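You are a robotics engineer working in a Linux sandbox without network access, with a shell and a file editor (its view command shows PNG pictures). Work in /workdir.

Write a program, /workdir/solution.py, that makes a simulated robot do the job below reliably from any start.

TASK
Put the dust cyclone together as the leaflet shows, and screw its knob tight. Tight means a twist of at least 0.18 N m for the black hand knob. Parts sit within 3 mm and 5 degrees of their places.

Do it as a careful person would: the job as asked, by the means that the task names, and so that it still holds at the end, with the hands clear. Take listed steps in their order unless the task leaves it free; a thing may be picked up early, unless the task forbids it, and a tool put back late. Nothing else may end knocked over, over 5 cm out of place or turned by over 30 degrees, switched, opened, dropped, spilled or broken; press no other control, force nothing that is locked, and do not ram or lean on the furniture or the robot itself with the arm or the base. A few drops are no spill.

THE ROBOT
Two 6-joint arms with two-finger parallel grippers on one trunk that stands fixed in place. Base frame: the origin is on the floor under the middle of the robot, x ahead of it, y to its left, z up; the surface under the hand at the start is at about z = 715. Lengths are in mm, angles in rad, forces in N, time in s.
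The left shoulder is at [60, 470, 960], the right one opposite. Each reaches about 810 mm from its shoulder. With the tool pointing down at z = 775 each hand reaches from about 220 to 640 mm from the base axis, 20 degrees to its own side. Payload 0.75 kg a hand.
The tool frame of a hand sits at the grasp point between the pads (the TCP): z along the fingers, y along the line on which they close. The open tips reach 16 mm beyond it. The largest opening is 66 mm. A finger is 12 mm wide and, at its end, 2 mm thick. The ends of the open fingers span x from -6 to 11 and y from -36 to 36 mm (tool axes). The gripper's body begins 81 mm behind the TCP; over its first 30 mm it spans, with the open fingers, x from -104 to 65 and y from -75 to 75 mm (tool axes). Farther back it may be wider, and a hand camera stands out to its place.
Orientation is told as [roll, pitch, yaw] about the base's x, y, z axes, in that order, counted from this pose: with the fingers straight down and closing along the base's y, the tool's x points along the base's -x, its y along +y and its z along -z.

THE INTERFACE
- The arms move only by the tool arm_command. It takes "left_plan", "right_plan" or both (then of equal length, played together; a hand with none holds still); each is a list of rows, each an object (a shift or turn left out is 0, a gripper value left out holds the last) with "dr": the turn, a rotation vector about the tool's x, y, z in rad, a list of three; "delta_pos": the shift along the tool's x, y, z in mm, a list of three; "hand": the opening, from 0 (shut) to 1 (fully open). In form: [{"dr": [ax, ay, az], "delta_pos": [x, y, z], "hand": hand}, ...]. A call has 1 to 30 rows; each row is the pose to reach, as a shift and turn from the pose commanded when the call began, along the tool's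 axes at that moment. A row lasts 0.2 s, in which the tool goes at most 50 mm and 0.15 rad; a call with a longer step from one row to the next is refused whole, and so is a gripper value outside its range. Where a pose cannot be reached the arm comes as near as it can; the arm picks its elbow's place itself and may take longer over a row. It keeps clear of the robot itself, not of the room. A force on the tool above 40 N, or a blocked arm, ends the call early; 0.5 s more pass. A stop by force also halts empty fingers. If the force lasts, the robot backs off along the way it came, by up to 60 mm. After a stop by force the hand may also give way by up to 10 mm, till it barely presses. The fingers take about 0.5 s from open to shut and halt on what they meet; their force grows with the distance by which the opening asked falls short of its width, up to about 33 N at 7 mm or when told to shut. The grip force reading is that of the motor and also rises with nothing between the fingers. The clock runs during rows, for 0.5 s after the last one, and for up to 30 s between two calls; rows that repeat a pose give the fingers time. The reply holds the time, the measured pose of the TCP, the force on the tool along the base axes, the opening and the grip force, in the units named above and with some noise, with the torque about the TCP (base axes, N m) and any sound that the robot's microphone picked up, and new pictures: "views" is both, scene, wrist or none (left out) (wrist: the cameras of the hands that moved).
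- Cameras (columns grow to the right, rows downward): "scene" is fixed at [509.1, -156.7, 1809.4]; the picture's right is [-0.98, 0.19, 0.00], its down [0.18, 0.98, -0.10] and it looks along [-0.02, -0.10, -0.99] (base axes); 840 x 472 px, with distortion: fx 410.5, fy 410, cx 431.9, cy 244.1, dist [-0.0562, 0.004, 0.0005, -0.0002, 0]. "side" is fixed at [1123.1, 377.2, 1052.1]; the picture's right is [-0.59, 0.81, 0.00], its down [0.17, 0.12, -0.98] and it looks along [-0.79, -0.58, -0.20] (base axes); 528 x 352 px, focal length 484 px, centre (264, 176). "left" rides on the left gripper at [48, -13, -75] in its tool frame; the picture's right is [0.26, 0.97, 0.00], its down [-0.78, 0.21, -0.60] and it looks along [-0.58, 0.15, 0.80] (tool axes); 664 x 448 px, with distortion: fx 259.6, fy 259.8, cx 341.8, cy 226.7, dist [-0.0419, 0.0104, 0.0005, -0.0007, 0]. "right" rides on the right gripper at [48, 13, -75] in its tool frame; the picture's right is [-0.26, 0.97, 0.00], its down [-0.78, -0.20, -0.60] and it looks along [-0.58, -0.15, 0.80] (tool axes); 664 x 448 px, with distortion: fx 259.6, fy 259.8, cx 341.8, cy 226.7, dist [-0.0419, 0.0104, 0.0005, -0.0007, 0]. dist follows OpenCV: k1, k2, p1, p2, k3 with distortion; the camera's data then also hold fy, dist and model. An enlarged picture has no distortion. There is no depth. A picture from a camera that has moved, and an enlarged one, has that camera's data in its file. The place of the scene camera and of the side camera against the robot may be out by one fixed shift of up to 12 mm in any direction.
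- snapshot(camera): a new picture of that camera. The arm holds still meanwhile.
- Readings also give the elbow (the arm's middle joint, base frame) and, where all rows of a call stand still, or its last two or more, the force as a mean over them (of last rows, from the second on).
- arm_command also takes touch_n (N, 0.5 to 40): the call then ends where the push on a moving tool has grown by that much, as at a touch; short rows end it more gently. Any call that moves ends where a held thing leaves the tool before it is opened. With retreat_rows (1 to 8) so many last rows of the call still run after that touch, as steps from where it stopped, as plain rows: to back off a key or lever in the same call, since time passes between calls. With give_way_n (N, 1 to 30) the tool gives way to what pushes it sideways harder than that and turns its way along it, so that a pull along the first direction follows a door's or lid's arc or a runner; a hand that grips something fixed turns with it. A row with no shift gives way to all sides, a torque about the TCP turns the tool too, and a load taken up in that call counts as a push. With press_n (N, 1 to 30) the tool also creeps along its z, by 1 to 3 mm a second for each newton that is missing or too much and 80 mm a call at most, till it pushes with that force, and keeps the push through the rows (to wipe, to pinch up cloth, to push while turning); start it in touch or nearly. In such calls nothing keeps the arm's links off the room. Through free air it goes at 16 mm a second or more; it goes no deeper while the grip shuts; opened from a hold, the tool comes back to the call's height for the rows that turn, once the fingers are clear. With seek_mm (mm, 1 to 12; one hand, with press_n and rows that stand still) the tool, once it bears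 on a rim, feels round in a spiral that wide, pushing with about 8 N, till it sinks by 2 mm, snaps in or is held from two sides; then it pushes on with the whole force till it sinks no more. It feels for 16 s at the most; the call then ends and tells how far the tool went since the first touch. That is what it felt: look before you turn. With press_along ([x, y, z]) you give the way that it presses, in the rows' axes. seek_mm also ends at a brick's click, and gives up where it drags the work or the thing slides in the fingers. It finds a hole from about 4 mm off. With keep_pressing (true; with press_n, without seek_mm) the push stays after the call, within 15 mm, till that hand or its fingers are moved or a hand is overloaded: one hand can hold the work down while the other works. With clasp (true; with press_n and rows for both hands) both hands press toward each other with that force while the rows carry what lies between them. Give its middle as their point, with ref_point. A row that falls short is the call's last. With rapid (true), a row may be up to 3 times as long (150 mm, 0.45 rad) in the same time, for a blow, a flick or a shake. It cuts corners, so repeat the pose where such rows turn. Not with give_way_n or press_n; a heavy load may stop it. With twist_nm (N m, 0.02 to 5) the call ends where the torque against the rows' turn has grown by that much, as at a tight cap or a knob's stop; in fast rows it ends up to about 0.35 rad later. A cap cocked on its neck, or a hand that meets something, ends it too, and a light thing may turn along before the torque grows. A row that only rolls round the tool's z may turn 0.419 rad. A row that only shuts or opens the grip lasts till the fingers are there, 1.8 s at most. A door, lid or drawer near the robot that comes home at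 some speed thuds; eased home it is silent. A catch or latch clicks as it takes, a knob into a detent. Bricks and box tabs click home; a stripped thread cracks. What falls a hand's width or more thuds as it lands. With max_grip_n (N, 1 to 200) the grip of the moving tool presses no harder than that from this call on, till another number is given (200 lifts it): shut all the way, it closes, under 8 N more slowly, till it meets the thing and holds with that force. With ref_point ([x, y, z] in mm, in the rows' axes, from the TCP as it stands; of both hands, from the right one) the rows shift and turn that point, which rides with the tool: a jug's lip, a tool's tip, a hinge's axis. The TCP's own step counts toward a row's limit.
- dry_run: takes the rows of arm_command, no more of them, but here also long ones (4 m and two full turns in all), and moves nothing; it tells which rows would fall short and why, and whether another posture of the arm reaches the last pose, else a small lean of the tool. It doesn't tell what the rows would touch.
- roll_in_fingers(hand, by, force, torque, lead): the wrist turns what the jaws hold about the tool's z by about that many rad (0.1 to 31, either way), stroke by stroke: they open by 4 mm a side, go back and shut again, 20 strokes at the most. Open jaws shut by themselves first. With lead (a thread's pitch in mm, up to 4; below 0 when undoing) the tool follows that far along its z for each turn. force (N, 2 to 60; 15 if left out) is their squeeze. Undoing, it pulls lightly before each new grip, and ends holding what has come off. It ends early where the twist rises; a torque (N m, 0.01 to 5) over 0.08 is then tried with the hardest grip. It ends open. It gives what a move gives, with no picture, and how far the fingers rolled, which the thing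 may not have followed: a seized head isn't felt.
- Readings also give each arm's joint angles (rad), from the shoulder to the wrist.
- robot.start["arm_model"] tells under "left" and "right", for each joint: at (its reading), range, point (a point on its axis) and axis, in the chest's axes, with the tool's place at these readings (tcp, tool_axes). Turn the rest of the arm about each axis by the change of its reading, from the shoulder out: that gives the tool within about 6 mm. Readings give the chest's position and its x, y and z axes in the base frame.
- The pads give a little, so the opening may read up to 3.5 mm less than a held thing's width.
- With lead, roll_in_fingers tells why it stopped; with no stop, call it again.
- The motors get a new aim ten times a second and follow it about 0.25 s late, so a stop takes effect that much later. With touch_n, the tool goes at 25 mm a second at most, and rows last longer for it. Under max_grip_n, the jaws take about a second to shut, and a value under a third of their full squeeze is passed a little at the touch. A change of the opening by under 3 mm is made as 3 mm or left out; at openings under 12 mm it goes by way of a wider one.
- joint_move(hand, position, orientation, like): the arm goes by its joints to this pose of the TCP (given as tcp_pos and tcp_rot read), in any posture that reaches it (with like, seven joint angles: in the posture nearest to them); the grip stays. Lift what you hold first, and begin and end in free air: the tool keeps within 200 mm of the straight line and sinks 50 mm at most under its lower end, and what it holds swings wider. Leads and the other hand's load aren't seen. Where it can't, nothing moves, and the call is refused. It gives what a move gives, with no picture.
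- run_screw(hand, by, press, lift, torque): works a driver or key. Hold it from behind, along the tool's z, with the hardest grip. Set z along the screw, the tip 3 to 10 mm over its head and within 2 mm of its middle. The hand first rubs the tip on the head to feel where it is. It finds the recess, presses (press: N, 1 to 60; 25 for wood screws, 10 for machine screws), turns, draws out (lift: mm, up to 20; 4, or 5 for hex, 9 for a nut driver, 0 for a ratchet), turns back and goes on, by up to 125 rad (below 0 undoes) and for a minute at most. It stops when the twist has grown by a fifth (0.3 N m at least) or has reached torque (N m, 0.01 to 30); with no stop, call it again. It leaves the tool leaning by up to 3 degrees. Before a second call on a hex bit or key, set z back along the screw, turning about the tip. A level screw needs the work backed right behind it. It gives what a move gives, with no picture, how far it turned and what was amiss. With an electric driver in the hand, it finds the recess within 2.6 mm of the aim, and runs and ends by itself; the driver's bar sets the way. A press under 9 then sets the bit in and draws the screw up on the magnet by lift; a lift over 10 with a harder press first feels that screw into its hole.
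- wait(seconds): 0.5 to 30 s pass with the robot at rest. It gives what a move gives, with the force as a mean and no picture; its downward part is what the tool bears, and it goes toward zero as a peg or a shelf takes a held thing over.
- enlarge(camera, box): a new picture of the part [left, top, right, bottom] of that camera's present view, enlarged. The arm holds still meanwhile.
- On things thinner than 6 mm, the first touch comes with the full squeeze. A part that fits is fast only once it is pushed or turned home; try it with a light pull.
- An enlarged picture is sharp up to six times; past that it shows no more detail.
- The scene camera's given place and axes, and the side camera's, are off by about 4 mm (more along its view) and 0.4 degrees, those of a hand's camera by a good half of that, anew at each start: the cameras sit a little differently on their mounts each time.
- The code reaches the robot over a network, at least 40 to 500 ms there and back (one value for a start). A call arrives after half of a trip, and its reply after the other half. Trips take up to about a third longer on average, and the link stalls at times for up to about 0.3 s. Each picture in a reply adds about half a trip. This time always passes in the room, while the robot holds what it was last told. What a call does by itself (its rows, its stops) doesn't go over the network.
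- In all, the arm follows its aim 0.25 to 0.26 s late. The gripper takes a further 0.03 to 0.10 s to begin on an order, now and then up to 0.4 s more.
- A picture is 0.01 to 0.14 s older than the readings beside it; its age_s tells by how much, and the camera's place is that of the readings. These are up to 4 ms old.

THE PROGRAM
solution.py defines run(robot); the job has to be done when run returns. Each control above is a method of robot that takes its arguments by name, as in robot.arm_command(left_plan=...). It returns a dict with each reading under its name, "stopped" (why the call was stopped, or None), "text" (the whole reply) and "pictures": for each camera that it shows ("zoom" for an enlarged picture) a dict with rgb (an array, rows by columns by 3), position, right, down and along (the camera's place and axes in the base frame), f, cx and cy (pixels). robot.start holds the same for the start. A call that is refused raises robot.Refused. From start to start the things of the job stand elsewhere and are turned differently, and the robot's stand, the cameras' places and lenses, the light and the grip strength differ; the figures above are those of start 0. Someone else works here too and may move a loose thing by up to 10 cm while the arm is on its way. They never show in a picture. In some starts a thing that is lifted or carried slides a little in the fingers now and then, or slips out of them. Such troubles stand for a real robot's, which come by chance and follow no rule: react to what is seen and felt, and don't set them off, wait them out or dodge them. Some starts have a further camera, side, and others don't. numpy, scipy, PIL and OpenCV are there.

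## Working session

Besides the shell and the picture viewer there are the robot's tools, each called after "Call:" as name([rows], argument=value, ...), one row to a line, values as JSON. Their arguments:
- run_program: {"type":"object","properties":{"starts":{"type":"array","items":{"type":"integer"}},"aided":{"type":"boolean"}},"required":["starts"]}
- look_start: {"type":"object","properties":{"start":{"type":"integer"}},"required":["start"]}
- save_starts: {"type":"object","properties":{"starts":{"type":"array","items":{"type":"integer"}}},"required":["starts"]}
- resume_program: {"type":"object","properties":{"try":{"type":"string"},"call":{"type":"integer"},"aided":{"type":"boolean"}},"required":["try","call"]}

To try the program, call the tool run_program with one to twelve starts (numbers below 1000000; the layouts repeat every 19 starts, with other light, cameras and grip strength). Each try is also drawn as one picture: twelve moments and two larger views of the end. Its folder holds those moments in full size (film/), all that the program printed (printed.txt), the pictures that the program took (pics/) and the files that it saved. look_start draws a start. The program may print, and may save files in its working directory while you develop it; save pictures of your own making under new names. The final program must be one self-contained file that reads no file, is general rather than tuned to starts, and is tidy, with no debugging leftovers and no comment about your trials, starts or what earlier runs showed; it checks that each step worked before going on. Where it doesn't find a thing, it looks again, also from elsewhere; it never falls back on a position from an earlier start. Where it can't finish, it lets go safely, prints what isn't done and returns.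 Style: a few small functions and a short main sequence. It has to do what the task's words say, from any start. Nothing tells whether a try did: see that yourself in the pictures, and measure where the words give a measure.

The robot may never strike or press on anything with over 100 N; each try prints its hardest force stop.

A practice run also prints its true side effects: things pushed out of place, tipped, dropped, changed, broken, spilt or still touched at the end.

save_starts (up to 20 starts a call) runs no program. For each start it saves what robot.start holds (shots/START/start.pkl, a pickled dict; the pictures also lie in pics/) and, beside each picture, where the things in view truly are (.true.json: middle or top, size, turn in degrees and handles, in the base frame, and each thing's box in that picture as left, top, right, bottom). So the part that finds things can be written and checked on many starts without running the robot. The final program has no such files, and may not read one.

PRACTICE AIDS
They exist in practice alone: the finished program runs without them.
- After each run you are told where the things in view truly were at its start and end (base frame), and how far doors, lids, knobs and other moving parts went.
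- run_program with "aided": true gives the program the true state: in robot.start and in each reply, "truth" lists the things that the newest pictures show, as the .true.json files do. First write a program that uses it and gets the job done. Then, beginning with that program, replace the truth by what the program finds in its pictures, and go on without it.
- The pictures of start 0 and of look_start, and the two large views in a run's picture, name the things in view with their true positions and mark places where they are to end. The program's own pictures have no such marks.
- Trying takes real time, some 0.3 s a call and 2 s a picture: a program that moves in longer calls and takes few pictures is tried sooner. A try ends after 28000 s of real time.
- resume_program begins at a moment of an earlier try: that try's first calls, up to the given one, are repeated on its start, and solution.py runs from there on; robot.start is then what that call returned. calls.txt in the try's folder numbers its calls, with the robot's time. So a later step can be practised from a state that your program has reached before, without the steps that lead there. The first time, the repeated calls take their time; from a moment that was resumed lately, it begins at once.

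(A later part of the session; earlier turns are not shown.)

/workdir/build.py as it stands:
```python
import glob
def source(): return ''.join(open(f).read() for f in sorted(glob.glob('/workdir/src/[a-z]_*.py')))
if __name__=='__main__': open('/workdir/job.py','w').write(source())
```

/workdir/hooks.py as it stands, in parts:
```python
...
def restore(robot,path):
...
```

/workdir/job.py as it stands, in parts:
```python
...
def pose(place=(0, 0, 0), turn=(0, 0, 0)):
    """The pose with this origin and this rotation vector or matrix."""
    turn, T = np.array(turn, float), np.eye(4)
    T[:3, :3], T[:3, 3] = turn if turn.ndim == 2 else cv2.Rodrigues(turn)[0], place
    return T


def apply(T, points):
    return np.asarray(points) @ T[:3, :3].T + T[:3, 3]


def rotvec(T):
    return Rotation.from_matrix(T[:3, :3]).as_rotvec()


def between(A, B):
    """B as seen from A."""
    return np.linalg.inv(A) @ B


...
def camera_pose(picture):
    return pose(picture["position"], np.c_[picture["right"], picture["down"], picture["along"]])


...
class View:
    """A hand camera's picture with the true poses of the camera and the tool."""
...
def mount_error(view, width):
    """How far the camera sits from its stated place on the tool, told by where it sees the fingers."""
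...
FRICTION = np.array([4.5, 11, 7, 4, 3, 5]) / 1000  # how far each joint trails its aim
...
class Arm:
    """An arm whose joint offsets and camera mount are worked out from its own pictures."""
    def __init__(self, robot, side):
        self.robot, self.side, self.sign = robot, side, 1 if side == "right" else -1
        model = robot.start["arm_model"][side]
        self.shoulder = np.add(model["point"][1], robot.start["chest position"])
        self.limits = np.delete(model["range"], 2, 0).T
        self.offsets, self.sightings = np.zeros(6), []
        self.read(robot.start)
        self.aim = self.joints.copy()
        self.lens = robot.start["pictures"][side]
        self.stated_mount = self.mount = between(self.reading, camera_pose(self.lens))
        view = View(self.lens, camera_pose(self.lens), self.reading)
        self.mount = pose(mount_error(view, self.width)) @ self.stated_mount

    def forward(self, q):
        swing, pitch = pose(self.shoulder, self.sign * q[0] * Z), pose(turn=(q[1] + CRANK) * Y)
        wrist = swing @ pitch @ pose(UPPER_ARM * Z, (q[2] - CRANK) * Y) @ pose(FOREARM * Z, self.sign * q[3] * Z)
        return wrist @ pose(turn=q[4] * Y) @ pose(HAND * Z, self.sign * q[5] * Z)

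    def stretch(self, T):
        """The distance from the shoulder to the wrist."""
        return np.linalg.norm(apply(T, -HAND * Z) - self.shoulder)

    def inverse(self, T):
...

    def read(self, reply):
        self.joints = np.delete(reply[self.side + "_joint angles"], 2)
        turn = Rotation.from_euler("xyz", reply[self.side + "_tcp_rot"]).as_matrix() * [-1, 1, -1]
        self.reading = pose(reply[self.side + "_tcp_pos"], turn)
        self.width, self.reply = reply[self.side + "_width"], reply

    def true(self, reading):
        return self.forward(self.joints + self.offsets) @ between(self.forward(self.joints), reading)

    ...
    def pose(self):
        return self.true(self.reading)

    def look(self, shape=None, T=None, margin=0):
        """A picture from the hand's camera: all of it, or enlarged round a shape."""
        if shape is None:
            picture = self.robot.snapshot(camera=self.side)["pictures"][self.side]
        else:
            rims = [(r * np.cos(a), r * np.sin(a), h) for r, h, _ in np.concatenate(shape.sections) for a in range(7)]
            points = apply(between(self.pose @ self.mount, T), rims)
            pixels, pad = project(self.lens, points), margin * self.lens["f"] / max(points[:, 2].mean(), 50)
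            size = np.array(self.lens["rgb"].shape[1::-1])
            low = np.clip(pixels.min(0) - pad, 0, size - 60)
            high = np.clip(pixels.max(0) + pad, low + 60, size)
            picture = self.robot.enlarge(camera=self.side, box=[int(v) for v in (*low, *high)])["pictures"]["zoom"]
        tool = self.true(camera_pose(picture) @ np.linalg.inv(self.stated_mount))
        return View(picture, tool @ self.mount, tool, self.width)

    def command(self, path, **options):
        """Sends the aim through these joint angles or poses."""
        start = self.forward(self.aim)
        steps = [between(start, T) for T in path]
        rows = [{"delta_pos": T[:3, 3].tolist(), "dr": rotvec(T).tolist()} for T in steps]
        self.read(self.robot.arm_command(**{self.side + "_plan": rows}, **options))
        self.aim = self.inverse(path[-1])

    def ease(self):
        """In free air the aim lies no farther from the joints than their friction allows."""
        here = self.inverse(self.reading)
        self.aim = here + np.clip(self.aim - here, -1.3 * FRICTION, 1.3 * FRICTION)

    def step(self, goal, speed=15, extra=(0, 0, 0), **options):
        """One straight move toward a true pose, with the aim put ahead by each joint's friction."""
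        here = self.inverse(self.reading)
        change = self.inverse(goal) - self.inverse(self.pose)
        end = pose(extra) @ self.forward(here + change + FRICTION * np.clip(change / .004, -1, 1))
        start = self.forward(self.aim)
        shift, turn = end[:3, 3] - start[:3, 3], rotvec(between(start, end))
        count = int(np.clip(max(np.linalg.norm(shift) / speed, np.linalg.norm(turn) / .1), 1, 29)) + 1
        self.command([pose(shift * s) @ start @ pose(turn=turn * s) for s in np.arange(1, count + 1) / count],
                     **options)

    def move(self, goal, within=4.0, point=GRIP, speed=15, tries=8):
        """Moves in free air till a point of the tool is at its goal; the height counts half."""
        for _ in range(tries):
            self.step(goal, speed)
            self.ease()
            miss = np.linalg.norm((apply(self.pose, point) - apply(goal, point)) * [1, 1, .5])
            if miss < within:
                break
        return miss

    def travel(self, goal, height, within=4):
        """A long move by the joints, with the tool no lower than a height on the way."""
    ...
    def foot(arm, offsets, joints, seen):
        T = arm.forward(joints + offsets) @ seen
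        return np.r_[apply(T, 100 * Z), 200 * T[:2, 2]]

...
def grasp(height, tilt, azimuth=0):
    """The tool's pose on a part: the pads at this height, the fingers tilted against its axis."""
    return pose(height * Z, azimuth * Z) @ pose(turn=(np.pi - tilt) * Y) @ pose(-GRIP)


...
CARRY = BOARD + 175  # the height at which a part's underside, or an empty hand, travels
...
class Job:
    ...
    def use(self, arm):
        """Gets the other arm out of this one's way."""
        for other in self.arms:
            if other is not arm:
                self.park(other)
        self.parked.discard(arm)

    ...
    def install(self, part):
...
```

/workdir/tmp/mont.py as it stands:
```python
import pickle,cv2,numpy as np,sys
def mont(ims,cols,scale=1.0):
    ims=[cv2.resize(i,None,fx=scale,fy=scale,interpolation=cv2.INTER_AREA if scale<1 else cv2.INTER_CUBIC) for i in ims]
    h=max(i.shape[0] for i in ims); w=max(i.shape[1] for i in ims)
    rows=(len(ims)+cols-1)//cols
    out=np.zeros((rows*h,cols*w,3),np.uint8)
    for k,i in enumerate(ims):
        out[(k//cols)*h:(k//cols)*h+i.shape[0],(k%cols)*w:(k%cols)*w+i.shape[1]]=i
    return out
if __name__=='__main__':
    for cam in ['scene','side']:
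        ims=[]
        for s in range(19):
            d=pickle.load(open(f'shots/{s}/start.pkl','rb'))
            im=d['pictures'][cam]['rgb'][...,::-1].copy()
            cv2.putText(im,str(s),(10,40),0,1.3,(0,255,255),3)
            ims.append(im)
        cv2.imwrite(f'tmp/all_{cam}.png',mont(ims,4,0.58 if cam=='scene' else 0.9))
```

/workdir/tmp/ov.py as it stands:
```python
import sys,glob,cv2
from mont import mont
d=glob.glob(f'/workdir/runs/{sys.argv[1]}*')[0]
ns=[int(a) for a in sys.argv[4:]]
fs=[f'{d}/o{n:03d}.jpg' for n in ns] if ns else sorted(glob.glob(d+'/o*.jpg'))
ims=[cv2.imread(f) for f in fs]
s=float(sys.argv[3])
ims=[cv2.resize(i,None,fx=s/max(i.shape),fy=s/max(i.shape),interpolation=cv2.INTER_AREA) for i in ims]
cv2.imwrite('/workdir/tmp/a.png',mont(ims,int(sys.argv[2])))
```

```bash
cd /workdir && grep -v "^  move.*within \(15\|30\|10\) " runs/010_start7/printed.txt | cut -c1-200 | head -90; python3 tmp/ov.py 010_start7 4 480 25 26 27 28 29 30 31 32
```

```text
  [1] locate stack q=0.46 at [377.57  30.15 726.65] tilt [-1.21 -0.33] moved [ 4.07  0.15 -0.35] in tool [ -4.23   4.9  234.49] 2.4s
  calib foot [368.71  28.45 726.92] [array([ 0.  , -0.15,  0.08,  1.15,  0.47,  0.17]), array([ 0., -0.,  0., -0., -0., -0.])] res [array([0.  , 0.  , 0.02]), None]
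  [2] locate stack q=0.49 at [370.24  28.7  726.73] tilt [-0.47 -0.19] moved [ 1.53  0.25 -0.19] in tool [ 13.38   3.91 226.59] 1.0s
  calib foot [368.64  28.34 726.2 ] [array([-0.  , -0.14,  0.18,  1.25,  0.34,  0.6 ]), array([ 0.,  0.,  0., -0., -0., -0.])] res [array([0.25, 0.14, 0.3 ]), None]
  [3] locate stack q=0.43 at [367.99  28.43 725.95] tilt [0.05 0.29] moved [-0.65  0.1  -0.25] in tool [ 12.5    4.18 226.45] 0.9s
  calib foot [368.61  28.47 725.86] [array([ 0.  , -0.07,  0.12,  1.23,  0.36,  0.63]), array([ 0., -0.,  0., -0., -0.,  0.])] res [array([0.44, 0.41, 0.22]), None]
  [4] locate stack q=0.45 at [368.48  27.85 725.85] tilt [ 0.13 -0.  ] moved [-0.13 -0.62 -0.02] in tool [-13.15   0.79 232.1 ] 0.8s
  calib foot [369.09  27.96 726.03] [array([ 0.  ,  0.03, -0.06,  1.19,  0.44,  0.68]), array([ 0.,  0.,  0., -0.,  0.,  0.])] res [array([0.44, 0.52, 0.2 ]), None]
  [5] locate stack q=0.53 at [377.24  18.01 723.44] tilt [0.04 1.79] moved [ 8.15 -9.95 -2.59] in tool [ -2.62 -14.29 244.97] 2.2s
  calib foot [375.8   32.76 726.16] [array([-0.87,  0.01, -0.06,  1.19,  0.45,  0.69]), array([ 0.23,  0.05, -0.29,  0.86, -1.27,  0.12])] res [array([0.46, 0.49, 0.22]), array([0.02, 0.02, 0.05])]
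  [6] locate stack q=0.53 at [374.83  35.19 725.69] tilt [1.01 0.06] moved [-0.97  2.43 -0.47] in tool [  7.14  -4.51 236.99] 0.9s
  calib foot [375.64  32.64 725.81] [array([-0.85,  0.04, -0.04,  1.19,  0.41,  0.69]), array([ 0.03, -0.4 ,  0.57,  1.06, -1.79, -1.97])] res [array([0.4 , 0.54, 0.2 ]), array([0.1 , 0.56, 0.27])]
  [7] locate stack q=0.49 at [375.79  31.61 725.83] tilt [-0.36 -0.11] moved [ 0.15 -1.02  0.02] in tool [ 10.72  -4.52 235.69] 1.0s
  calib foot [375.32  32.38 725.52] [array([-0.81,  0.06, -0.02,  1.19,  0.38,  0.69]), array([ 0.02, -0.34,  0.52,  1.11, -1.77, -2.08])] res [array([0.35, 0.59, 0.18]), array([0.29, 1.02, 0.19])]
  [8] locate stack q=0.52 at [375.84  32.36 725.68] tilt [-0.21  0.07] moved [ 0.52 -0.01  0.16] in tool [-10.88  -7.55 243.4 ] 0.8s
  calib foot [375.51  32.52 725.5 ] [array([-0.83,  0.07, -0.02,  1.19,  0.38,  0.69]), array([-0.01, -0.28,  0.44,  1.16, -1.73, -2.14])] res [array([0.35, 0.59, 0.18]), array([0.33, 1.07, 0.25])]
CHECKPOINT cone call 37
cone left [  0. 310. 310.]
  move left to [308.54 170.16 844.  ] within 4 miss 0.9 [ 0.72 -0.53 -0.4 ] calls 1 t 94.6
  [9] locate cone q=0.86 at [307.68 174.71 725.75] tilt [ 0.42 -0.27] moved [0.68 2.71 1.75] in tool [  4.49   2.06 117.5 ] 0.1s
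  move left to [309.8  172.52 803.73] within 2 miss 1.2 [ 0.99 -0.33 -1.1 ] calls 1 t 96.1
  [10] locate cone q=0.83 at [308.26 175.08 725.63] tilt [ 0.24 -0.24] moved [ 0.58  0.37 -0.12] in tool [ 2.5  -0.32 76.86] 0.0s
  move left to [310.07 173.09 775.62] within 1.5 miss 1.0 [ 0.16 -0.26 -1.99] calls 2 t 98.8
  fingers (0, 20) 53.0 18.3 t 100.4
  [11] locate cone q=0.72 at [308.13 175.3  764.29] tilt [ 0.12 -0.61] moved [ 0.36 -1.01  0.21] in tool [ 2.28  0.23 48.38] 0.0s
  move left to [377.12  30.79 933.88] within 4 miss 1.8 [ 1.62 -0.49  1.1 ] calls 1 t 109.5
  [12] locate cone q=0.71 at [376.88  32.3  886.53] tilt [-0.18  0.26] moved [ 0.07 -0.06 -0.04] in tool [ 2.19  0.24 48.42] 0.0s
  move left to [377.12  30.77 919.92] within 1 miss 0.6 [ 0.21  0.33 -0.91] calls 4 t 113.8
narrow 140 [  0.81   0.23 133.66]
  move left to [377.12  30.77 887.92] within 1 miss 0.9 [ 0.86 -0.32  0.37] calls 4 t 120.8
narrow 108 [  0.65  -0.44 100.46]
down [ 0.64 -0.26 18.77]
  [13] locate cone q=0.52 at [375.23  32.56 744.41] tilt [0.52 0.07] moved [-0.5   0.1   0.18] in tool [ 2.59 -0.07 48.25] 0.0s
  fingers (62,) 62.1 0.0 t 128.1
  move left to [377.71  31.22 914.78] within 8 miss 2.1 [-1.11  0.95 -2.97] calls 1 t 131.7
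  fingers (66.0,) 66.0 0.0 t 132.8
  [14] locate stack q=0.41 at [375.51  32.33 725.72] tilt [-0.22  0.28] moved [ 0.   -0.19  0.22] in tool [ 19.44   0.76 223.11] 0.2s
  calib foot [375.45  32.58 725.37] [array([-0.84,  0.14, -0.12,  1.19,  0.47,  0.69]), array([-0.  , -0.27,  0.44,  1.16, -1.74, -2.14])] res [array([0.56, 0.4 , 0.2 ]), array([0.34, 1.06, 0.24])]
CHECKPOINT filter call 73
filter left [  0. 320. 310.]
  move left to [320.84 256.46 846.  ] within 4 miss 1.9 [ 1.39 -0.7   2.27] calls 1 t 142.2
  [15] locate filter q=0.52 at [319.63 260.28 724.82] tilt [ 0.16 -0.08] moved [0.63 2.28 0.82] in tool [  5.43   1.29 123.51] 0.1s
  move left to [321.68 258.62 804.81] within 2 miss 1.1 [ 0.8  -0.59  1.03] calls 1 t 143.8
  [16] locate filter q=0.49 at [319.89 260.23 725.06] tilt [ 0.17 -0.03] moved [ 0.26 -0.04  0.25] in tool [ 3.39  0.02 80.83] 0.1s
  move left to [321.92 258.71 777.06] within 1.5 miss 0.9 [0.77 0.35 0.55] calls 2 t 146.5
  fingers (0, 20) 45.5 18.3 t 148.3
  [17] locate filter q=0.48 at [320.33 260.46 766.46] tilt [-0.15  0.25] moved [0.59 0.27 0.02] in tool [ 2.38  0.02 52.54] 0.1s
  move left to [376.91  30.75 937.92] within 4 miss 3.2 [ 2.84 -0.63  2.86] calls 1 t 159.1
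  [18] locate filter q=0.41 at [378.38  32.3  888.16] tilt [-0.58  0.18] moved [-0.09  0.09  0.06] in tool [ 2.5   0.01 52.48] 0.1s
  move left to [376.92  30.67 923.86] within 1 miss 0.7 [ 0.48  0.02 -1.12] calls 10 t 169.9
narrow 140 [  0.9    0.3  132.37]
  move left to [376.92  30.67 891.86] within 1 miss 1.0 [0.83 0.44 0.36] calls 1 t 173.6
narrow 108 [  0.56   0.31 100.26]
down [ 0.87 -0.34 50.36]
  [19] locate filter q=0.39 at [376.1   32.66 776.04] tilt [-0.07  0.03] moved [ 0.05 -0.04  0.  ] in tool [ 2.44  0.03 52.48] 0.1s
  fingers (54,) 54.3 0.0 t 179.4
  move left to [377.27  31.06 912.81] within 8 miss 2.1 [-0.95  0.89 -3.31] calls 1 t 182.2
  fingers (66.0,) 66.0 0.0 t 183.4
  [20] locate stack q=0.38 at [375.56  32.75 725.18] tilt [-0.03 -0.02] moved [ 0.11  0.17 -0.19] in tool [ 19.79   0.26 223.38] 0.3s
CHECKPOINT sleeve call 109
sleeve right [-20.  40. 280.]
  move right to [ 283.69 -138.96  840.35] within 4 miss 3.4 [ 0.48 -3.17 -2.1 ] calls 1 t 199.9
  [21] locate sleeve q=0.67 at [ 264.57 -156.88  725.69] tilt [-0.23  0.5 ] moved [3.57 1.12 1.69] in tool [-15.6    2.05 113.48] 0.1s
  move right to [ 276.11 -146.6   802.53] within 2 miss 1.8 [ 0.18 -1.   -2.92] calls 3 t 203.4
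  [22] locate sleeve q=0.46 at [ 264.17 -156.91  725.93] tilt [-0.23  0.5 ] moved [-0.4  -0.03  0.24] in tool [-11.4    1.6   74.79] 0.1s
  move right to [ 268.07 -152.54  776.49] within 1.5 miss 1.0 [ 0.58 -0.8  -0.3 ] calls 2 t 206.3
  fingers (0, 20) 53.8 17.9 t 207.9
  [23] locate sleeve q=0.35 at [ 264.52 -158.54  763.84] tilt [-0.51  0.93] moved [ 0.8  -0.44 -0.17] in tool [-11.81  -0.27  49.51] 0.1s
  move right to [376.51  26.84 935.93] within 4 miss 2.8 [ 0.43  2.73 -0.95] calls 1 t 219.7
  [24] locate sleeve q=0.40 at [375.23  35.57 883.5 ] tilt [-0.32  0.44] moved [ 0.03 -0.44 -0.33] in tool [-12.34  -0.33  49.67] 0.1s
  move right to [376.51  26.82 883.22] within 1 miss 0.7 [ 0.3  -0.41 -0.96] calls 5 t 226.1
narrow 101 [  1.4    1.22 101.97]
narrow 101 [ 3.66  4.29 99.28]
down [-2.57 12.16 70.  ]
  [25] locate sleeve q=0.10 at [367.63  39.57 796.37] tilt [1.36 0.71] moved [-4.38 -6.08  1.33] in tool [-16.59  -5.66  46.3 ] 0.1s
  fingers (62,) 62.4 0.0 t 233.9
  move right to [373.47  30.14 918.99] within 8 miss 2.2 [ 0.68 -2.    1.03] calls 1 t 236.8
  fingers (66.0,) 66.0 0.1 t 238.2
  [26] locate stack q=0.28 at [375.87  32.67 724.99] tilt [-0.04 -0.52] moved [ 0.42  0.08 -0.38] in tool [ 11.45  -1.58 230.16] 0.4s
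CHECKPOINT dome call 145
dome right [15. 30. 60.]
  move right to [ 391.08 -108.19  890.9 ] within 4 miss 3.9 [-0.4   2.36  6.15] calls 1 t 250.4
  [27] locate dome q=0.60 at [409.62 -96.72 725.63] tilt [0.04 0.09] moved [2.62 2.28 1.63] in tool [ 26.47  -2.59 170.26] 0.1s
  move right to [ 403.17 -100.21  851.97] within 2 miss 0.8 [ 0.27 -0.28  1.45] calls 1 t 251.9
  [28] locate dome q=0.50 at [409.55 -96.85 725.57] tilt [0.03 0.08] moved [-0.07 -0.13 -0.06] in tool [ 26.36   0.48 125.22] 0.1s
  move right to [409.36 -96.84 824.86] within 1.5 miss 1.1 [0.46 0.59 1.56] calls 1 t 253.6
  fingers (0, 20) 47.1 17.8 t 255.4
  [29] locate dome q=0.54 at [407.96 -97.15 762.19] tilt [0.16 0.02] moved [1.03 0.79 0.01] in tool [26.74 -0.36 97.1 ] 0.1s
  move right to [376.2   33.83 986.08] within 4 miss 1.6 [0.69 1.35 0.93] calls 1 t 264.4
  [30] locate dome q=0.44 at [376.57  33.99 886.16] tilt [-0.09 -0.08] moved [0.02 0.01 0.18] in tool [26.68 -0.37 96.94] 0.1s
```

View /workdir/tmp/a.png

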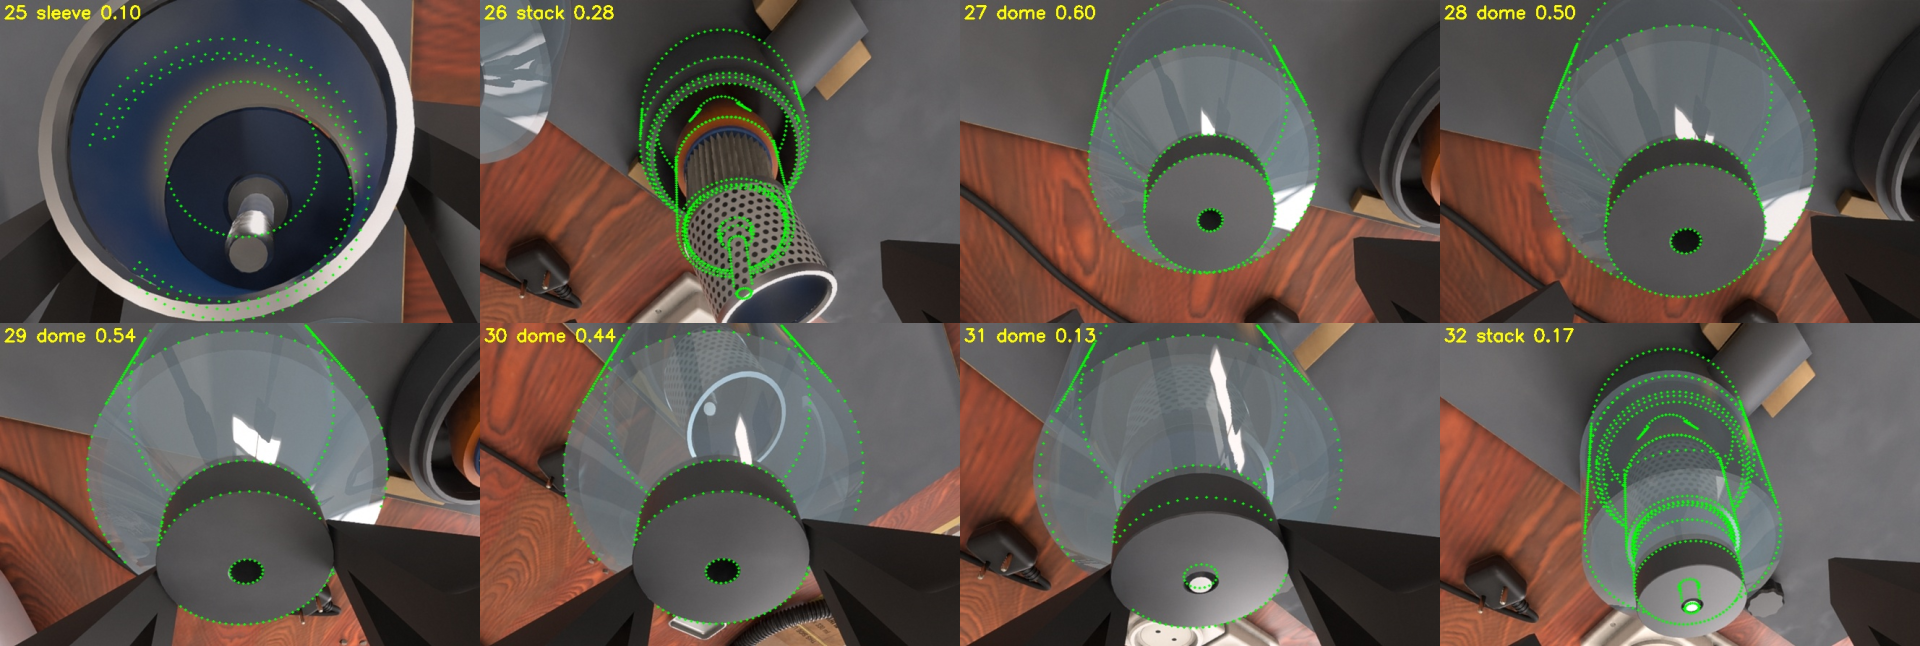

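```bash
cd /workdir && cat > solution.py <<'E'
import sys,os,time; sys.path.insert(0,'/workdir')
import hooks
from job import *
def jac(arm,point):
    q=arm.inverse(arm.pose); p=apply(arm.forward(q),point)
    return np.transpose([apply(arm.forward(q+d/1000),point)-p for d in np.eye(6)])*1000
def nudge(arm,change,rows=1):
    here=arm.inverse(arm.reading); end=here+change+FRICTION*np.sign(change); start=arm.aim
    arm.command([arm.forward(start+(end-start)*s) for s in np.arange(1,rows+1)/rows]); arm.ease()
    return (arm.inverse(arm.reading)-here)*1000
def run(robot):
    hooks.install(False)
    J,(held,here,k)=hooks.restore(robot,'010_start17/cp_held.pkl'); arm=J.arms[k]; part=J.loose[0]
    hold=grasp(15,0,np.radians(310)); point=np.array([2,0,50.])
    goal=J.foot@pose(190*Z)@hold
    arm.travel(goal,CARRY+20)
    rng=np.random.default_rng(0)
    for j in (0,2,3,4):
        for d in [1,1,2,-2,-1,2,3,-3,-1,1,4,-4,2,-2]:
            c=np.zeros(6); c[j]=d/1000
            print('joint',j,d,nudge(arm,c).round(1))
    for trial in range(12):
        arm.step(pose(rng.normal(size=3)*5+15*Z)@goal); arm.ease()
        arm.move(goal,2.5,point,8); out=[]
        for i in range(8):
            Jm=jac(arm,point); m=apply(arm.pose,point)-apply(goal,point)
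            lat=m[:2]-Jm[:2,1]*m[2]/Jm[2,1]; out.append(np.linalg.norm(lat))
            if out[-1]<.4: break
            sol=np.linalg.solve(Jm[:,[1,3,4]],-m); c=np.zeros(6); c[3:5]=sol[1:]*(np.abs(sol[1:])>.001)
            nudge(arm,c)
        c=np.zeros(6); c[1]=-10/Jm[2,1]
        d=nudge(arm,c,4); m=apply(arm.pose,point)-apply(goal,point); lat=m[:2]-Jm[:2,1]*m[2]/Jm[2,1]
        print(np.round(out,1),'sink',d.round(1),'lat',lat,'z',m[2].round(1),'tilt',np.degrees(rotvec(between(goal,arm.pose))))
E
```

```text
(no output)
```

Call:
resume_program(try="010_start17", call=208, aided=true)

```text
start 17: the program ran to its end; ended at 654 s after 240 calls; force stops 0; side effects: cy knob is still touched; picture: runs/011_start17/film.png
truly, at the start (base frame, mm): orange cone middle [410.0, 70.0, 749.0], turned 94.0 degrees; pleated filter middle [335.0, 213.0, 753.0], turned 10.0 degrees; mesh sleeve middle [395.0, -120.0, 753.0], turned 4.0 degrees; clear dome middle [365.0, -225.0, 774.0], turned -90.0 degrees; black hand knob middle [384.0, 135.0, 737.0], turned -119.0 degrees; cyclone foot middle [354.0, -20.0, 797.0], turned -90.0 degrees; grey job board middle [335.0, -20.0, 729.0], turned -90.0 degrees; black hand vacuum plug middle [545.0, -50.0, 734.0], turned -25.0 degrees; hand vacuum cord middle [526.0, -325.0, 721.0]; grit crumb middle [626.0, 61.0, 718.0], turned -130.0 degrees; steel parts dish middle [650.0, 225.0, 723.0], turned 94.0 degrees
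truly, at the end (base frame, mm): orange cone middle [374.0, -20.0, 755.0], turned 82.0 degrees; pleated filter middle [375.0, -20.0, 803.0], turned 71.0 degrees; mesh sleeve middle [375.0, -20.0, 803.0], turned -7.0 degrees; clear dome middle [374.0, -20.0, 808.0], turned -9.0 degrees; black hand knob middle [371.0, -19.0, 925.0], turned -124.0 degrees; cyclone foot middle [355.0, -20.0, 797.0], turned -91.0 degrees; grey job board middle [335.0, -20.0, 729.0], turned -90.0 degrees; black hand vacuum plug middle [545.0, -50.0, 734.0], turned -25.0 degrees; cyclone leaflet middle [342.0, -550.0, 848.0], turned -96.0 degrees; grit crumb middle [628.0, 34.0, 718.0], turned 107.0 degrees; grit crumb middle [626.0, 61.0, 718.0], turned -130.0 degrees; grit crumb middle [627.0, 75.0, 718.0], turned 71.0 degrees; grit crumb middle [652.0, 77.0, 717.0], turned 108.0 degrees; hand vacuum cord middle [526.0, -325.0, 721.0]; hand vacuum switch middle [711.0, -350.0, 864.0], turned to -11.0 degrees (shut -11.0, open 11.0); silver hand vacuum middle [634.0, -343.0, 797.0], turned 85.0 degrees
truly, parts that move: hand vacuum switch turns from -11 (shut) to 11 (open) degrees: -11 at the start, -11 to -11 on the way, -11 at the end; dust cup release button slides from 0 (shut) to 3 (open) mm: -0 at the start, -0 to -0 on the way, -0 at the end; fan rotor turns from 0 (shut) to 360 (open) degrees: -0 at the start, -0 to -0 on the way, -0 at the end
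2 [ -0.6 -11.6  -4.9  -2.2  -0.4  -0.2]
joint 3 -1 [  0.7  13.9 -47.3  -5.6  22.1  -0.7]
joint 3 2 [ -0.3 -30.5  97.3  -0.5 -56.4   1. ]
joint 3 3 [ -0.6  13.6 -89.7   4.9  55.7  -0.7]
joint 3 -3 [  0.3  -6.3  34.6  -4.4 -25.4   0.2]
joint 3 -1 [ -0.2   8.4 -15.7   0.3   9.3  -0.5]
joint 3 1 [ 0.5 -5.5 11.   1.3 -4.7 -1. ]
joint 3 4 [-0.3  0.4 -0.9  4.4  1.8  0.7]
joint 3 -4 [ 0.1  1.3 -3.8 -5.2  3.5  1.6]
joint 3 2 [ 0.4 -2.6  4.5  2.4 -6.4 -0.8]
joint 3 -2 [ -0.    8.9 -13.8  -4.1  11.7  -0.6]
joint 4 1 [ 0.5  3.  -4.2 -1.5  4.5 -0.1]
joint 4 1 [ -0.4   6.8 -12.    0.3   7.1   1.3]
joint 4 2 [-0.2  0.4 -0.9  0.5  3.4 -0.1]
joint 4 -2 [ 0.1  5.5 -5.1 -1.7  1.9 -0.5]
joint 4 -1 [ -0.3  -8.2  22.7   1.  -21.8  -1.1]
joint 4 2 [ 0.2 11.9 14.6 -1.  -4.9  1.2]
joint 4 3 [ 0.2 -4.3 -4.6  1.5 17.7  0.9]
joint 4 -3 [  0.2  11.7 -24.1  -1.4   5.5  -0.5]
joint 4 -1 [ -0.4  10.5 -23.2   1.    7.4  -0.4]
joint 4 1 [ -0.2  -7.5  44.4   0.2 -26.8   0. ]
joint 4 4 [ 0.5 -7.4 -5.4 -1.3 18.1  0.3]
joint 4 -4 [ 0.5 -6.8 -1.1 -0.2 -4.2  0.7]
joint 4 2 [-0.1 11.6 -3.7 -0.3  1.3 -0.3]
joint 4 -2 [ -0.3  -0.4  24.9   0.3 -24.6  -1.1]
[5.4 0.2] sink [ -0.4  24.9 -19.2   2.3  12.3   4. ] lat [-0.75  0.1 ] z -2.6 tilt [ 0.57 -1.15 -0.97]
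[5.8 2.6 1.9 0.6 0.8 2.4 1.1 1. ] sink [ -0.3  -8.2 119.9   3.7 -62.3   7.6] lat [-1.22  0.76] z -20.3 tilt [ 0.16  0.36 -0.74]
[4.9 0.4 0.3] sink [  0.2  10.8  25.1   2.  -14.9   1.2] lat [-0.62 -0.6 ] z -8.6 tilt [ 0.32 -0.87 -0.12]
[5.9 0.8 0.6 2.6 1.2 1.  0.8 1.4] sink [ -0.3  -2.2  52.1   3.1 -36.1   4.5] lat [-0.83 -0.38] z 1.8 tilt [ 0.62 -1.77 -1.87]
[5.9 2.2 0.6 0.8 0.6 0.1] sink [-0.4 29.3 12.9 -0.9 -9.3  2.8] lat [0.48 0.19] z -18.7 tilt [-0.04  0.08 -0.59]
[5.6 1.1 1.  0.9 0.5 0.6 0.2] sink [  0.5   9.4  65.8   1.5 -41.8   0.5] lat [ 0.06 -0.95] z -21.7 tilt [-0.31 -0.03 -0.06]
[6.3 1.5 3.3 0.3] sink [  0.2   8.3 -18.   -1.1  16.2   6.4] lat [-0.82  1.61] z -4.2 tilt [-0.11 -0.93 -1.39]
[8.1 0.8 2.1 1.6 0.2] sink [ 0.3 20.5  1.3  1.1 -5.8  0.8] lat [ 0.37 -1.  ] z -6.4 tilt [ 0.13 -1.38 -0.26]
[5.9 0.3] sink [ -0.2  41.2 -63.8   3.4  30.1  -0.3] lat [-0.   -1.41] z -2.1 tilt [ 0.38 -1.55 -0.34]
[5.2 1.6 2.7 2.4 2.6 0.9 0.6 1.3] sink [ 0.5 17.9 11.9 -2.1 -9.9  5.5] lat [ 0.94 -1.94] z -16.0 tilt [ 0.04 -0.65 -1.69]
[6.5 0.5 1.6 1.2 1.3 1.6 0.2] sink [ -0.4 -42.6  95.9   2.  -55.6   3.8] lat [ 0.45 -1.17] z 32.9 tilt [ 0.44 -4.9  -0.22]
[6.8 0.5 0.3] sink [ 0.  -1.7 13.2  4.2 -0.   5.9] lat [-2.01  1.31] z -6.4 tilt [ 0.31 -0.73 -1.14]
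```

```bash
cd /workdir && cat > tmp/fkfit.py <<'E'
import sys,pickle,glob; sys.path[:0]=['/workdir','/workdir/tmp']
import job
from job import *
from scipy.optimize import least_squares
np.set_printoptions(suppress=True,precision=3,linewidth=200)
D=[]
for f in glob.glob('runs/00[3-8]*/log.pkl')+glob.glob('shots/*/start.pkl'):
    L=pickle.load(open(f,'rb'))
    for e in (L if isinstance(L,list) else [{'r':L}]):
        r=e.get('r') if isinstance(e,dict) else None
        if r:
            for s in('left','right'): D.append((s,tuple(np.delete(r[s+'_joint angles'],2)),tuple(r[s+'_tcp_pos']),tuple(r[s+'_tcp_rot']),tuple(r['chest position']),r[s+'_joint angles'][2]))
D=list(set(D)); print(len(D),np.abs([d[5] for d in D]).max())
def mk(s):
    a=Arm.__new__(Arm); a.sign=1 if s=='right' else -1; a.shoulder=np.array([60,-470*a.sign,960.]); return a
A={s:mk(s) for s in('left','right')}
def res(p):
    job.UPPER_ARM,job.FOREARM,job.HAND,job.CRANK=p[:4]; out=[]
    for s,q,t,r,c,_ in D:
        T=A[s].forward(np.array(q)); R=pose(t,Rotation.from_euler('xyz',r).as_matrix()*[-1,1,-1])
        dq=A[s].inverse(R)-q
        out.append(np.r_[T[:3,3]+p[4:7]-t,rotvec(between(T,R))*400])
    return np.array(out)
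p=np.array([305.9,300,199.7,.1959,0,0,0]); r=res(p); print(r.mean(0),r.std(0),np.abs(r).max(0))
o=least_squares(lambda p:res(p).ravel(),p); r=res(o.x); print(o.x,o.x[3]*1000,r.mean(0),r.std(0),np.abs(r).max(0))
print(np.std([d[4] for d in D],0))
E
python3 tmp/fkfit.py
```

```text
308 0.0
[-0.052 -0.014  0.08   0.007 -0.299  0.027] [0.25  0.225 0.339 0.34  0.466 0.498] [0.784 0.707 1.144 1.313 1.428 1.299]
[305.831 300.101 199.868   0.196   0.041   0.013   0.129] 195.63457781846753 [-0.     0.    -0.     0.007 -0.299  0.027] [0.251 0.223 0.336 0.34  0.466 0.498] [0.763 0.69  1.09  1.313 1.428 1.299]
[0.111 0.046 0.131]
```

```bash
cd /workdir && python3 - <<'E'
p='/workdir/src/d_arm.py'; s=open(p).read()
a=s.index('    def read(self, reply):'); b=s.index('    def look(')
s=s[:a]+'''    def levers(self, q, point):
        """How a point of the tool moves with each joint."""
        moved = [apply(self.forward(q + turn), point) for turn in np.eye(6) / 1000]
        return (moved - apply(self.forward(q), point)).T * 1000

    def read(self, reply):
        """Takes in a reply. The finely told place of the tool sharpens the coarsely told joints."""
        q = np.delete(reply[self.side + "_joint angles"], 2)
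        J, miss = self.levers(q, np.zeros(3)), reply[self.side + "_tcp_pos"] - self.forward(q)[:3, 3]
        self.joints = q + J.T @ np.linalg.solve(J @ J.T + 250 ** 2 * np.eye(3), miss)
        self.width, self.reply = reply[self.side + "_width"], reply

    @property
    def pose(self):
        return self.forward(self.joints + self.offsets)

'''+s[b:]
s=s.replace('''        self.stated_mount = self.mount = between(self.reading, camera_pose(self.lens))
        view = View(self.lens, camera_pose(self.lens), self.reading)
        self.mount = pose(mount_error(view, self.width)) @ self.stated_mount
''','''        view = View(self.lens, camera_pose(self.lens), self.pose)
        self.mount = pose(mount_error(view, self.width)) @ between(self.pose, view.camera)
''')
s=s.replace('''        tool = self.true(camera_pose(picture) @ np.linalg.inv(self.stated_mount))
        return View(picture, tool @ self.mount, tool, self.width)''','''        return View(picture, self.pose @ self.mount, self.pose, self.width)''')
a=s.index('    def ease(self):'); b=s.index('    def move(')
s=s[:a]+'''    def ease(self):
        """In free air the aim lies no farther from the joints than their friction allows."""
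        self.aim = self.joints + np.clip(self.aim - self.joints, -1.3 * FRICTION, 1.3 * FRICTION)

    def turn_joints(self, change, speed=15, **options):
        """One straight move to these joint angles, with the aim put ahead by each joint's friction."""
        start = self.forward(self.aim)
        end = self.forward(self.joints + change + FRICTION * np.clip(change / .001, -1, 1))
        shift, turn = end[:3, 3] - start[:3, 3], rotvec(between(start, end))
        count = int(min(max(np.linalg.norm(shift) / speed, np.linalg.norm(turn) / .1), 29)) + 1
        self.command([pose(shift * s) @ start @ pose(turn=turn * s) for s in np.arange(1, count + 1) / count],
                     **options)

    def step(self, goal, speed=15, **options):
        change = self.inverse(goal) - self.joints - self.offsets
        self.turn_joints(change * (np.abs(change) > .0015), speed, **options)

'''+s[b:]
open(p,'w').write(s)
E
python3 build.py
cat > solution.py <<'E'
import sys,os,time; sys.path.insert(0,'/workdir')
import hooks
from job import *
def nudge(arm,change,speed=15):
    here=arm.joints; arm.turn_joints(change,speed); arm.ease()
    return (arm.joints-here)*1000
def run(robot):
    hooks.install(False)
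    J,(held,here,k)=hooks.restore(robot,'010_start17/cp_held.pkl'); arm=J.arms[k]; part=J.loose[0]
    hold=grasp(15,0,np.radians(310)); point=np.array([2,0,50.])
    goal=pose([-20,25,0])@J.foot@pose(170*Z)@hold
    print(arm.stretch(goal))
    arm.travel(goal,CARRY+20)
    rng=np.random.default_rng(0)
    for j in (0,3,4):
        for d in [1,1,2,-2,-1,2,3,-3,-1,1,4,-4,2,-2]:
            c=np.zeros(6); c[j]=d/1000
            print('joint',j,d,nudge(arm,c).round(1))
    for trial in range(12):
        arm.step(pose(rng.normal(size=3)*3+15*Z)@goal); arm.ease()
        arm.move(goal,2.5,point,8); out=[]
        for i in range(8):
            Jm=arm.levers(arm.joints+arm.offsets,point); m=apply(arm.pose,point)-apply(goal,point)
            lat=m[:2]-Jm[:2,1]*m[2]/Jm[2,1]; out.append(np.linalg.norm(lat))
            if out[-1]<.4: break
            sol=np.linalg.solve(Jm[:,[1,3,4]],-m); c=np.zeros(6); c[3:5]=sol[1:]*(np.abs(sol[1:])>.001)
            nudge(arm,c)
        c=np.zeros(6); c[1]=-10/Jm[2,1]
        d=nudge(arm,c,3); m=apply(arm.pose,point)-apply(goal,point); lat=m[:2]-Jm[:2,1]*m[2]/Jm[2,1]
        print(np.round(out,1),'sink',d.round(1),'lat',lat,'z',m[2].round(1),'tilt',np.degrees(rotvec(between(goal,arm.pose))))
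E
```

```text
(no output)
```

Call:
resume_program(try="010_start17", call=208, aided=true)

```text
start 17: the program ran to its end; ended at 561 s after 162 calls; force stops 0; side effects: cy knob is still touched; picture: runs/012_start17/film.png
truly, at the start (base frame, mm): orange cone middle [410.0, 70.0, 749.0], turned 94.0 degrees; pleated filter middle [335.0, 213.0, 753.0], turned 10.0 degrees; mesh sleeve middle [395.0, -120.0, 753.0], turned 4.0 degrees; clear dome middle [365.0, -225.0, 774.0], turned -90.0 degrees; black hand knob middle [384.0, 135.0, 737.0], turned -119.0 degrees; cyclone foot middle [354.0, -20.0, 797.0], turned -90.0 degrees; grey job board middle [335.0, -20.0, 729.0], turned -90.0 degrees; black hand vacuum plug middle [545.0, -50.0, 734.0], turned -25.0 degrees; hand vacuum cord middle [526.0, -325.0, 721.0]; grit crumb middle [626.0, 61.0, 718.0], turned -130.0 degrees; steel parts dish middle [650.0, 225.0, 723.0], turned 94.0 degrees
truly, at the end (base frame, mm): orange cone middle [374.0, -20.0, 755.0], turned 82.0 degrees; pleated filter middle [375.0, -20.0, 803.0], turned 71.0 degrees; mesh sleeve middle [375.0, -20.0, 803.0], turned -7.0 degrees; clear dome middle [374.0, -20.0, 808.0], turned -9.0 degrees; black hand knob middle [351.0, 7.0, 899.0], turned -126.0 degrees; cyclone foot middle [355.0, -20.0, 797.0], turned -91.0 degrees; grey job board middle [335.0, -20.0, 729.0], turned -90.0 degrees; black hand vacuum plug middle [545.0, -50.0, 734.0], turned -25.0 degrees; cyclone leaflet middle [342.0, -550.0, 848.0], turned -96.0 degrees; grit crumb middle [628.0, 34.0, 718.0], turned 107.0 degrees; grit crumb middle [626.0, 61.0, 718.0], turned -130.0 degrees; grit crumb middle [627.0, 75.0, 718.0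], turned 71.0 degrees; grit crumb middle [651.0, 32.0, 717.0], turned 18.0 degrees; grit crumb middle [654.0, 56.0, 718.0], turned -119.0 degrees; grit crumb middle [652.0, 77.0, 717.0], turned 108.0 degrees; hand vacuum cord middle [526.0, -325.0, 721.0]
. ]
joint 3 -2 [ -0.   -0.5  -0.2 -11.    4.1   0. ]
joint 3 -1 [  0.3   0.1  -8.1 -11.9   6.9   0. ]
joint 3 2 [-0.1  0.9 -5.8 -0.   4.7  0. ]
joint 3 3 [  0.    2.8 -10.4  -0.    5.3   0. ]
joint 3 -3 [-0.2  1.  -7.2 -5.1  0.4  0. ]
joint 3 -1 [  0.3   4.5 -15.8  -1.9  10.4   0. ]
joint 3 1 [ -0.1   1.9  -2.4   3.  -10.3   0. ]
joint 3 4 [-0.1  1.5 -0.7  6.   3.5  0. ]
joint 3 -4 [ 0.1  0.6  0.1 -4.   1.3  0. ]
joint 3 2 [-0.2  0.6 -1.4  3.9  0.3  0. ]
joint 3 -2 [ 0.6  0.4 -0.2 -0.5 -3.5  0. ]
joint 4 1 [ 0.4  0.1  0.2 -1.8 -1.8  0. ]
joint 4 1 [-0.   0.2 -2.  -0.   8.9  0. ]
joint 4 2 [  0.1   6.3 -12.5   0.   13.8   0. ]
joint 4 -2 [-0.2  6.7 -9.1 -0.1  0.1  0. ]
joint 4 -1 [ 0.4  7.3 -7.   0.1 -0.2  0. ]
joint 4 2 [-0.3  2.  -0.9 -0.1 -1.9  0. ]
joint 4 3 [ 0.2  4.7 -5.7  0.1  5.5  0. ]
joint 4 -3 [-0.2  2.5 -1.2 -0.1 -7.6  0. ]
joint 4 -1 [ 0.2  3.6 -2.4  0.1 -8.1  0. ]
joint 4 1 [-0.   0.1  0.1 -0.  -2.   0. ]
joint 4 4 [0.  0.2 0.2 0.  0.2 0. ]
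joint 4 -4 [ 0.1  1.3 -0.1  0.1 -9.3  0. ]
joint 4 2 [-0.3  0.2  3.5 -0.1 -2.5  0. ]
joint 4 -2 [ 0.1  0.4  0.   0.  -0.2  0. ]
[0.8 1.9 0.6 0.6 1.  1.8 2.4 1.9] sink [ 0.1  7.4  7.1  0.1 -5.2  0. ] lat [0.82 0.94] z -10.5 tilt [-0.07  1.06 -0.09]
[1.  1.1 0.9 1.2 0.5 0.5 0.5 0.5] sink [-0.1 17.4  0.  -0.   0.4  0. ] lat [ 0.52 -0.28] z -6.5 tilt [ 0.11  0.41 -0.04]
[1.  1.7 0.9 1.1 0.6 0.7 0.4] sink [-0.5 14.8  8.8 -0.2  1.9  0. ] lat [-0.72  2.47] z -21.9 tilt [-0.47  1.78  0.01]
[1.1 1.9 1.8 0.9 0.7 0.4] sink [ 0.5 17.1  5.2 -3.8 -8.4  0. ] lat [ 0.85 -0.71] z -6.3 tilt [-0.28  0.45  0.03]
[2.4 2.1 0.4 0.8 0.7 1.5 0.4 0.9] sink [-0.1 14.6  6.9 -3.  -3.4  0. ] lat [0.19 1.92] z -13.9 tilt [-0.64  0.81 -0.  ]
[1.2 0.5 2.4 2.1 1.9 2.6 1.1 1.8] sink [-0.3 15.9  2.  -3.1  7.1  0. ] lat [-0.28  2.79] z -7.4 tilt [-0.29  1.29 -0.11]
[1.3 1.  0.8 1.1 1.  0.9 3.5 0.6] sink [ -0.3   5.2   8.9  -1.1 -12.2   0. ] lat [ 1.42 -1.22] z 0.1 tilt [ 0.07 -0.44 -0.1 ]
[2.2 1.3 0.9 0.2] sink [ 0.4  9.9 -1.3  0.1  1.3 -2. ] lat [-0.14  0.09] z -9.8 tilt [ 0.24  1.27 -0.01]
[1.5 0.7 0.4] sink [ 0.1  3.5 15.  -2.  -8.3  0. ] lat [-0.07  0.87] z -6.4 tilt [-0.29  0.5   0.14]
[2.1 1.1 0.7 1.6 1.  2.8 0.8 0.7] sink [  0.4  10.1   1.6   0.2 -11.5   0. ] lat [-0.09 -1.13] z -7.5 tilt [-0.    0.47 -0.  ]
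[1.7 2.4 1.3 1.2 0.8 0.3] sink [ 0.4 18.9 -4.9 -0.9 -1.8  0. ] lat [ 0.99 -1.38] z -8.3 tilt [-0.48  0.59 -0.26]
[0.6 0.4 0.5 0.7 3.1 1.  2.9 1.3] sink [-0.3 18.1 -0.4  1.9 -0.5  0. ] lat [-2.21  2.07] z -11.2 tilt [0.19 1.57 0.07]
```

```bash
cd /workdir && head -44 runs/012*/printed.txt
```

```text
576.0166093030265
joint 0 1 [ 1.6  0.2 -0.  -4.1  6.8 -3. ]
joint 0 1 [ 0.1  0.2 -0.8  0.   0.1  0. ]
joint 0 2 [ 1.9  0.8 -4.1 -0.1  1.6  0. ]
joint 0 -2 [ 0.1  0.3 -2.3  0.   1.5  0. ]
joint 0 -1 [-0.   0.1 -3.2 -0.   1.8  0. ]
joint 0 2 [ 1.3 -0.  -3.6  0.1  2.4  0. ]
joint 0 3 [ 2.4  1.1 -3.   0.1  0.9  0. ]
joint 0 -3 [-0.1 -0.3  0.1 -1.  -0.3 -2. ]
joint 0 -1 [-0.7  0.1 -0.2 -0.3  0.3  0. ]
joint 0 1 [-0.  -0.1 -0.2 -0.  -0.2  0. ]
joint 0 4 [ 0.6 -0.   0.   0.2  0.1  0. ]
joint 0 -4 [-1.5  0.5 -1.4  0.2  0.3 -3. ]
joint 0 2 [-0.1 -0.2  0.1 -0.   0.2  0. ]
joint 0 -2 [ 0.1 -0.1 -0.1  0.  -0.1  0. ]
joint 3 1 [-0.2  0.4 -0.3 -0.1 -0.6  0. ]
joint 3 1 [ 0.1 -0.1 -0.2  0.   1.8  0. ]
joint 3 2 [ 0.1  0.5 -1.4  0.   0.4  0. ]
joint 3 -2 [ -0.   -0.5  -0.2 -11.    4.1   0. ]
joint 3 -1 [  0.3   0.1  -8.1 -11.9   6.9   0. ]
joint 3 2 [-0.1  0.9 -5.8 -0.   4.7  0. ]
joint 3 3 [  0.    2.8 -10.4  -0.    5.3   0. ]
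joint 3 -3 [-0.2  1.  -7.2 -5.1  0.4  0. ]
joint 3 -1 [  0.3   4.5 -15.8  -1.9  10.4   0. ]
joint 3 1 [ -0.1   1.9  -2.4   3.  -10.3   0. ]
joint 3 4 [-0.1  1.5 -0.7  6.   3.5  0. ]
joint 3 -4 [ 0.1  0.6  0.1 -4.   1.3  0. ]
joint 3 2 [-0.2  0.6 -1.4  3.9  0.3  0. ]
joint 3 -2 [ 0.6  0.4 -0.2 -0.5 -3.5  0. ]
joint 4 1 [ 0.4  0.1  0.2 -1.8 -1.8  0. ]
joint 4 1 [-0.   0.2 -2.  -0.   8.9  0. ]
joint 4 2 [  0.1   6.3 -12.5   0.   13.8   0. ]
joint 4 -2 [-0.2  6.7 -9.1 -0.1  0.1  0. ]
joint 4 -1 [ 0.4  7.3 -7.   0.1 -0.2  0. ]
joint 4 2 [-0.3  2.  -0.9 -0.1 -1.9  0. ]
joint 4 3 [ 0.2  4.7 -5.7  0.1  5.5  0. ]
joint 4 -3 [-0.2  2.5 -1.2 -0.1 -7.6  0. ]
joint 4 -1 [ 0.2  3.6 -2.4  0.1 -8.1  0. ]
joint 4 1 [-0.   0.1  0.1 -0.  -2.   0. ]
joint 4 4 [0.  0.2 0.2 0.  0.2 0. ]
joint 4 -4 [ 0.1  1.3 -0.1  0.1 -9.3  0. ]
joint 4 2 [-0.3  0.2  3.5 -0.1 -2.5  0. ]
joint 4 -2 [ 0.1  0.4  0.   0.  -0.2  0. ]
[0.8 1.9 0.6 0.6 1.  1.8 2.4 1.9] sink [ 0.1  7.4  7.1  0.1 -5.2  0. ] lat [0.82 0.94] z -10.5 tilt [-0.07  1.06 -0.09]
```

```bash
cd /workdir && cat > solution.py <<'E'
import sys,os,time,pickle; sys.path.insert(0,'/workdir')
import hooks
from job import *
def run(robot):
    J=Job(robot); arm=J.arms[0]; J.use(arm); log=[]
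    arm.ease=lambda:None
    rng=np.random.default_rng(0)
    def go(q,n=2,hold=0):
        a=arm.aim.copy(); arm.command([arm.forward(a+(q-a)*s) for s in list(np.arange(1,n+1)/n)+[1]*hold])
        log.append(dict(aim=arm.aim.copy(),q=arm.joints.copy(),raw=arm.reply['left_joint angles'],f=arm.reply['left_wrist_force'],t=arm.reply['left_torque'],hold=hold,n=n))
    for p,tilt in (([350,10,930],0),([330,230,800],0),([440,30,900],.4)):
        q0=arm.inverse(pose(p,-.85*Z)@pose(turn=(np.pi-tilt)*Y)); go(q0,25)
        for i in range(24):
            go(q0+rng.normal(size=6)*(FRICTION+.004)*1.5,2,3*(i%2))
        for j in (1,2,4):
            go(q0+.03,2); go(q0,2)
            for i in range(7): go(q0+np.eye(6)[j]*(FRICTION[j]+.002*i),1)
    pickle.dump(log,open('log.pkl','wb'))
E
```

```text
(no output)
```

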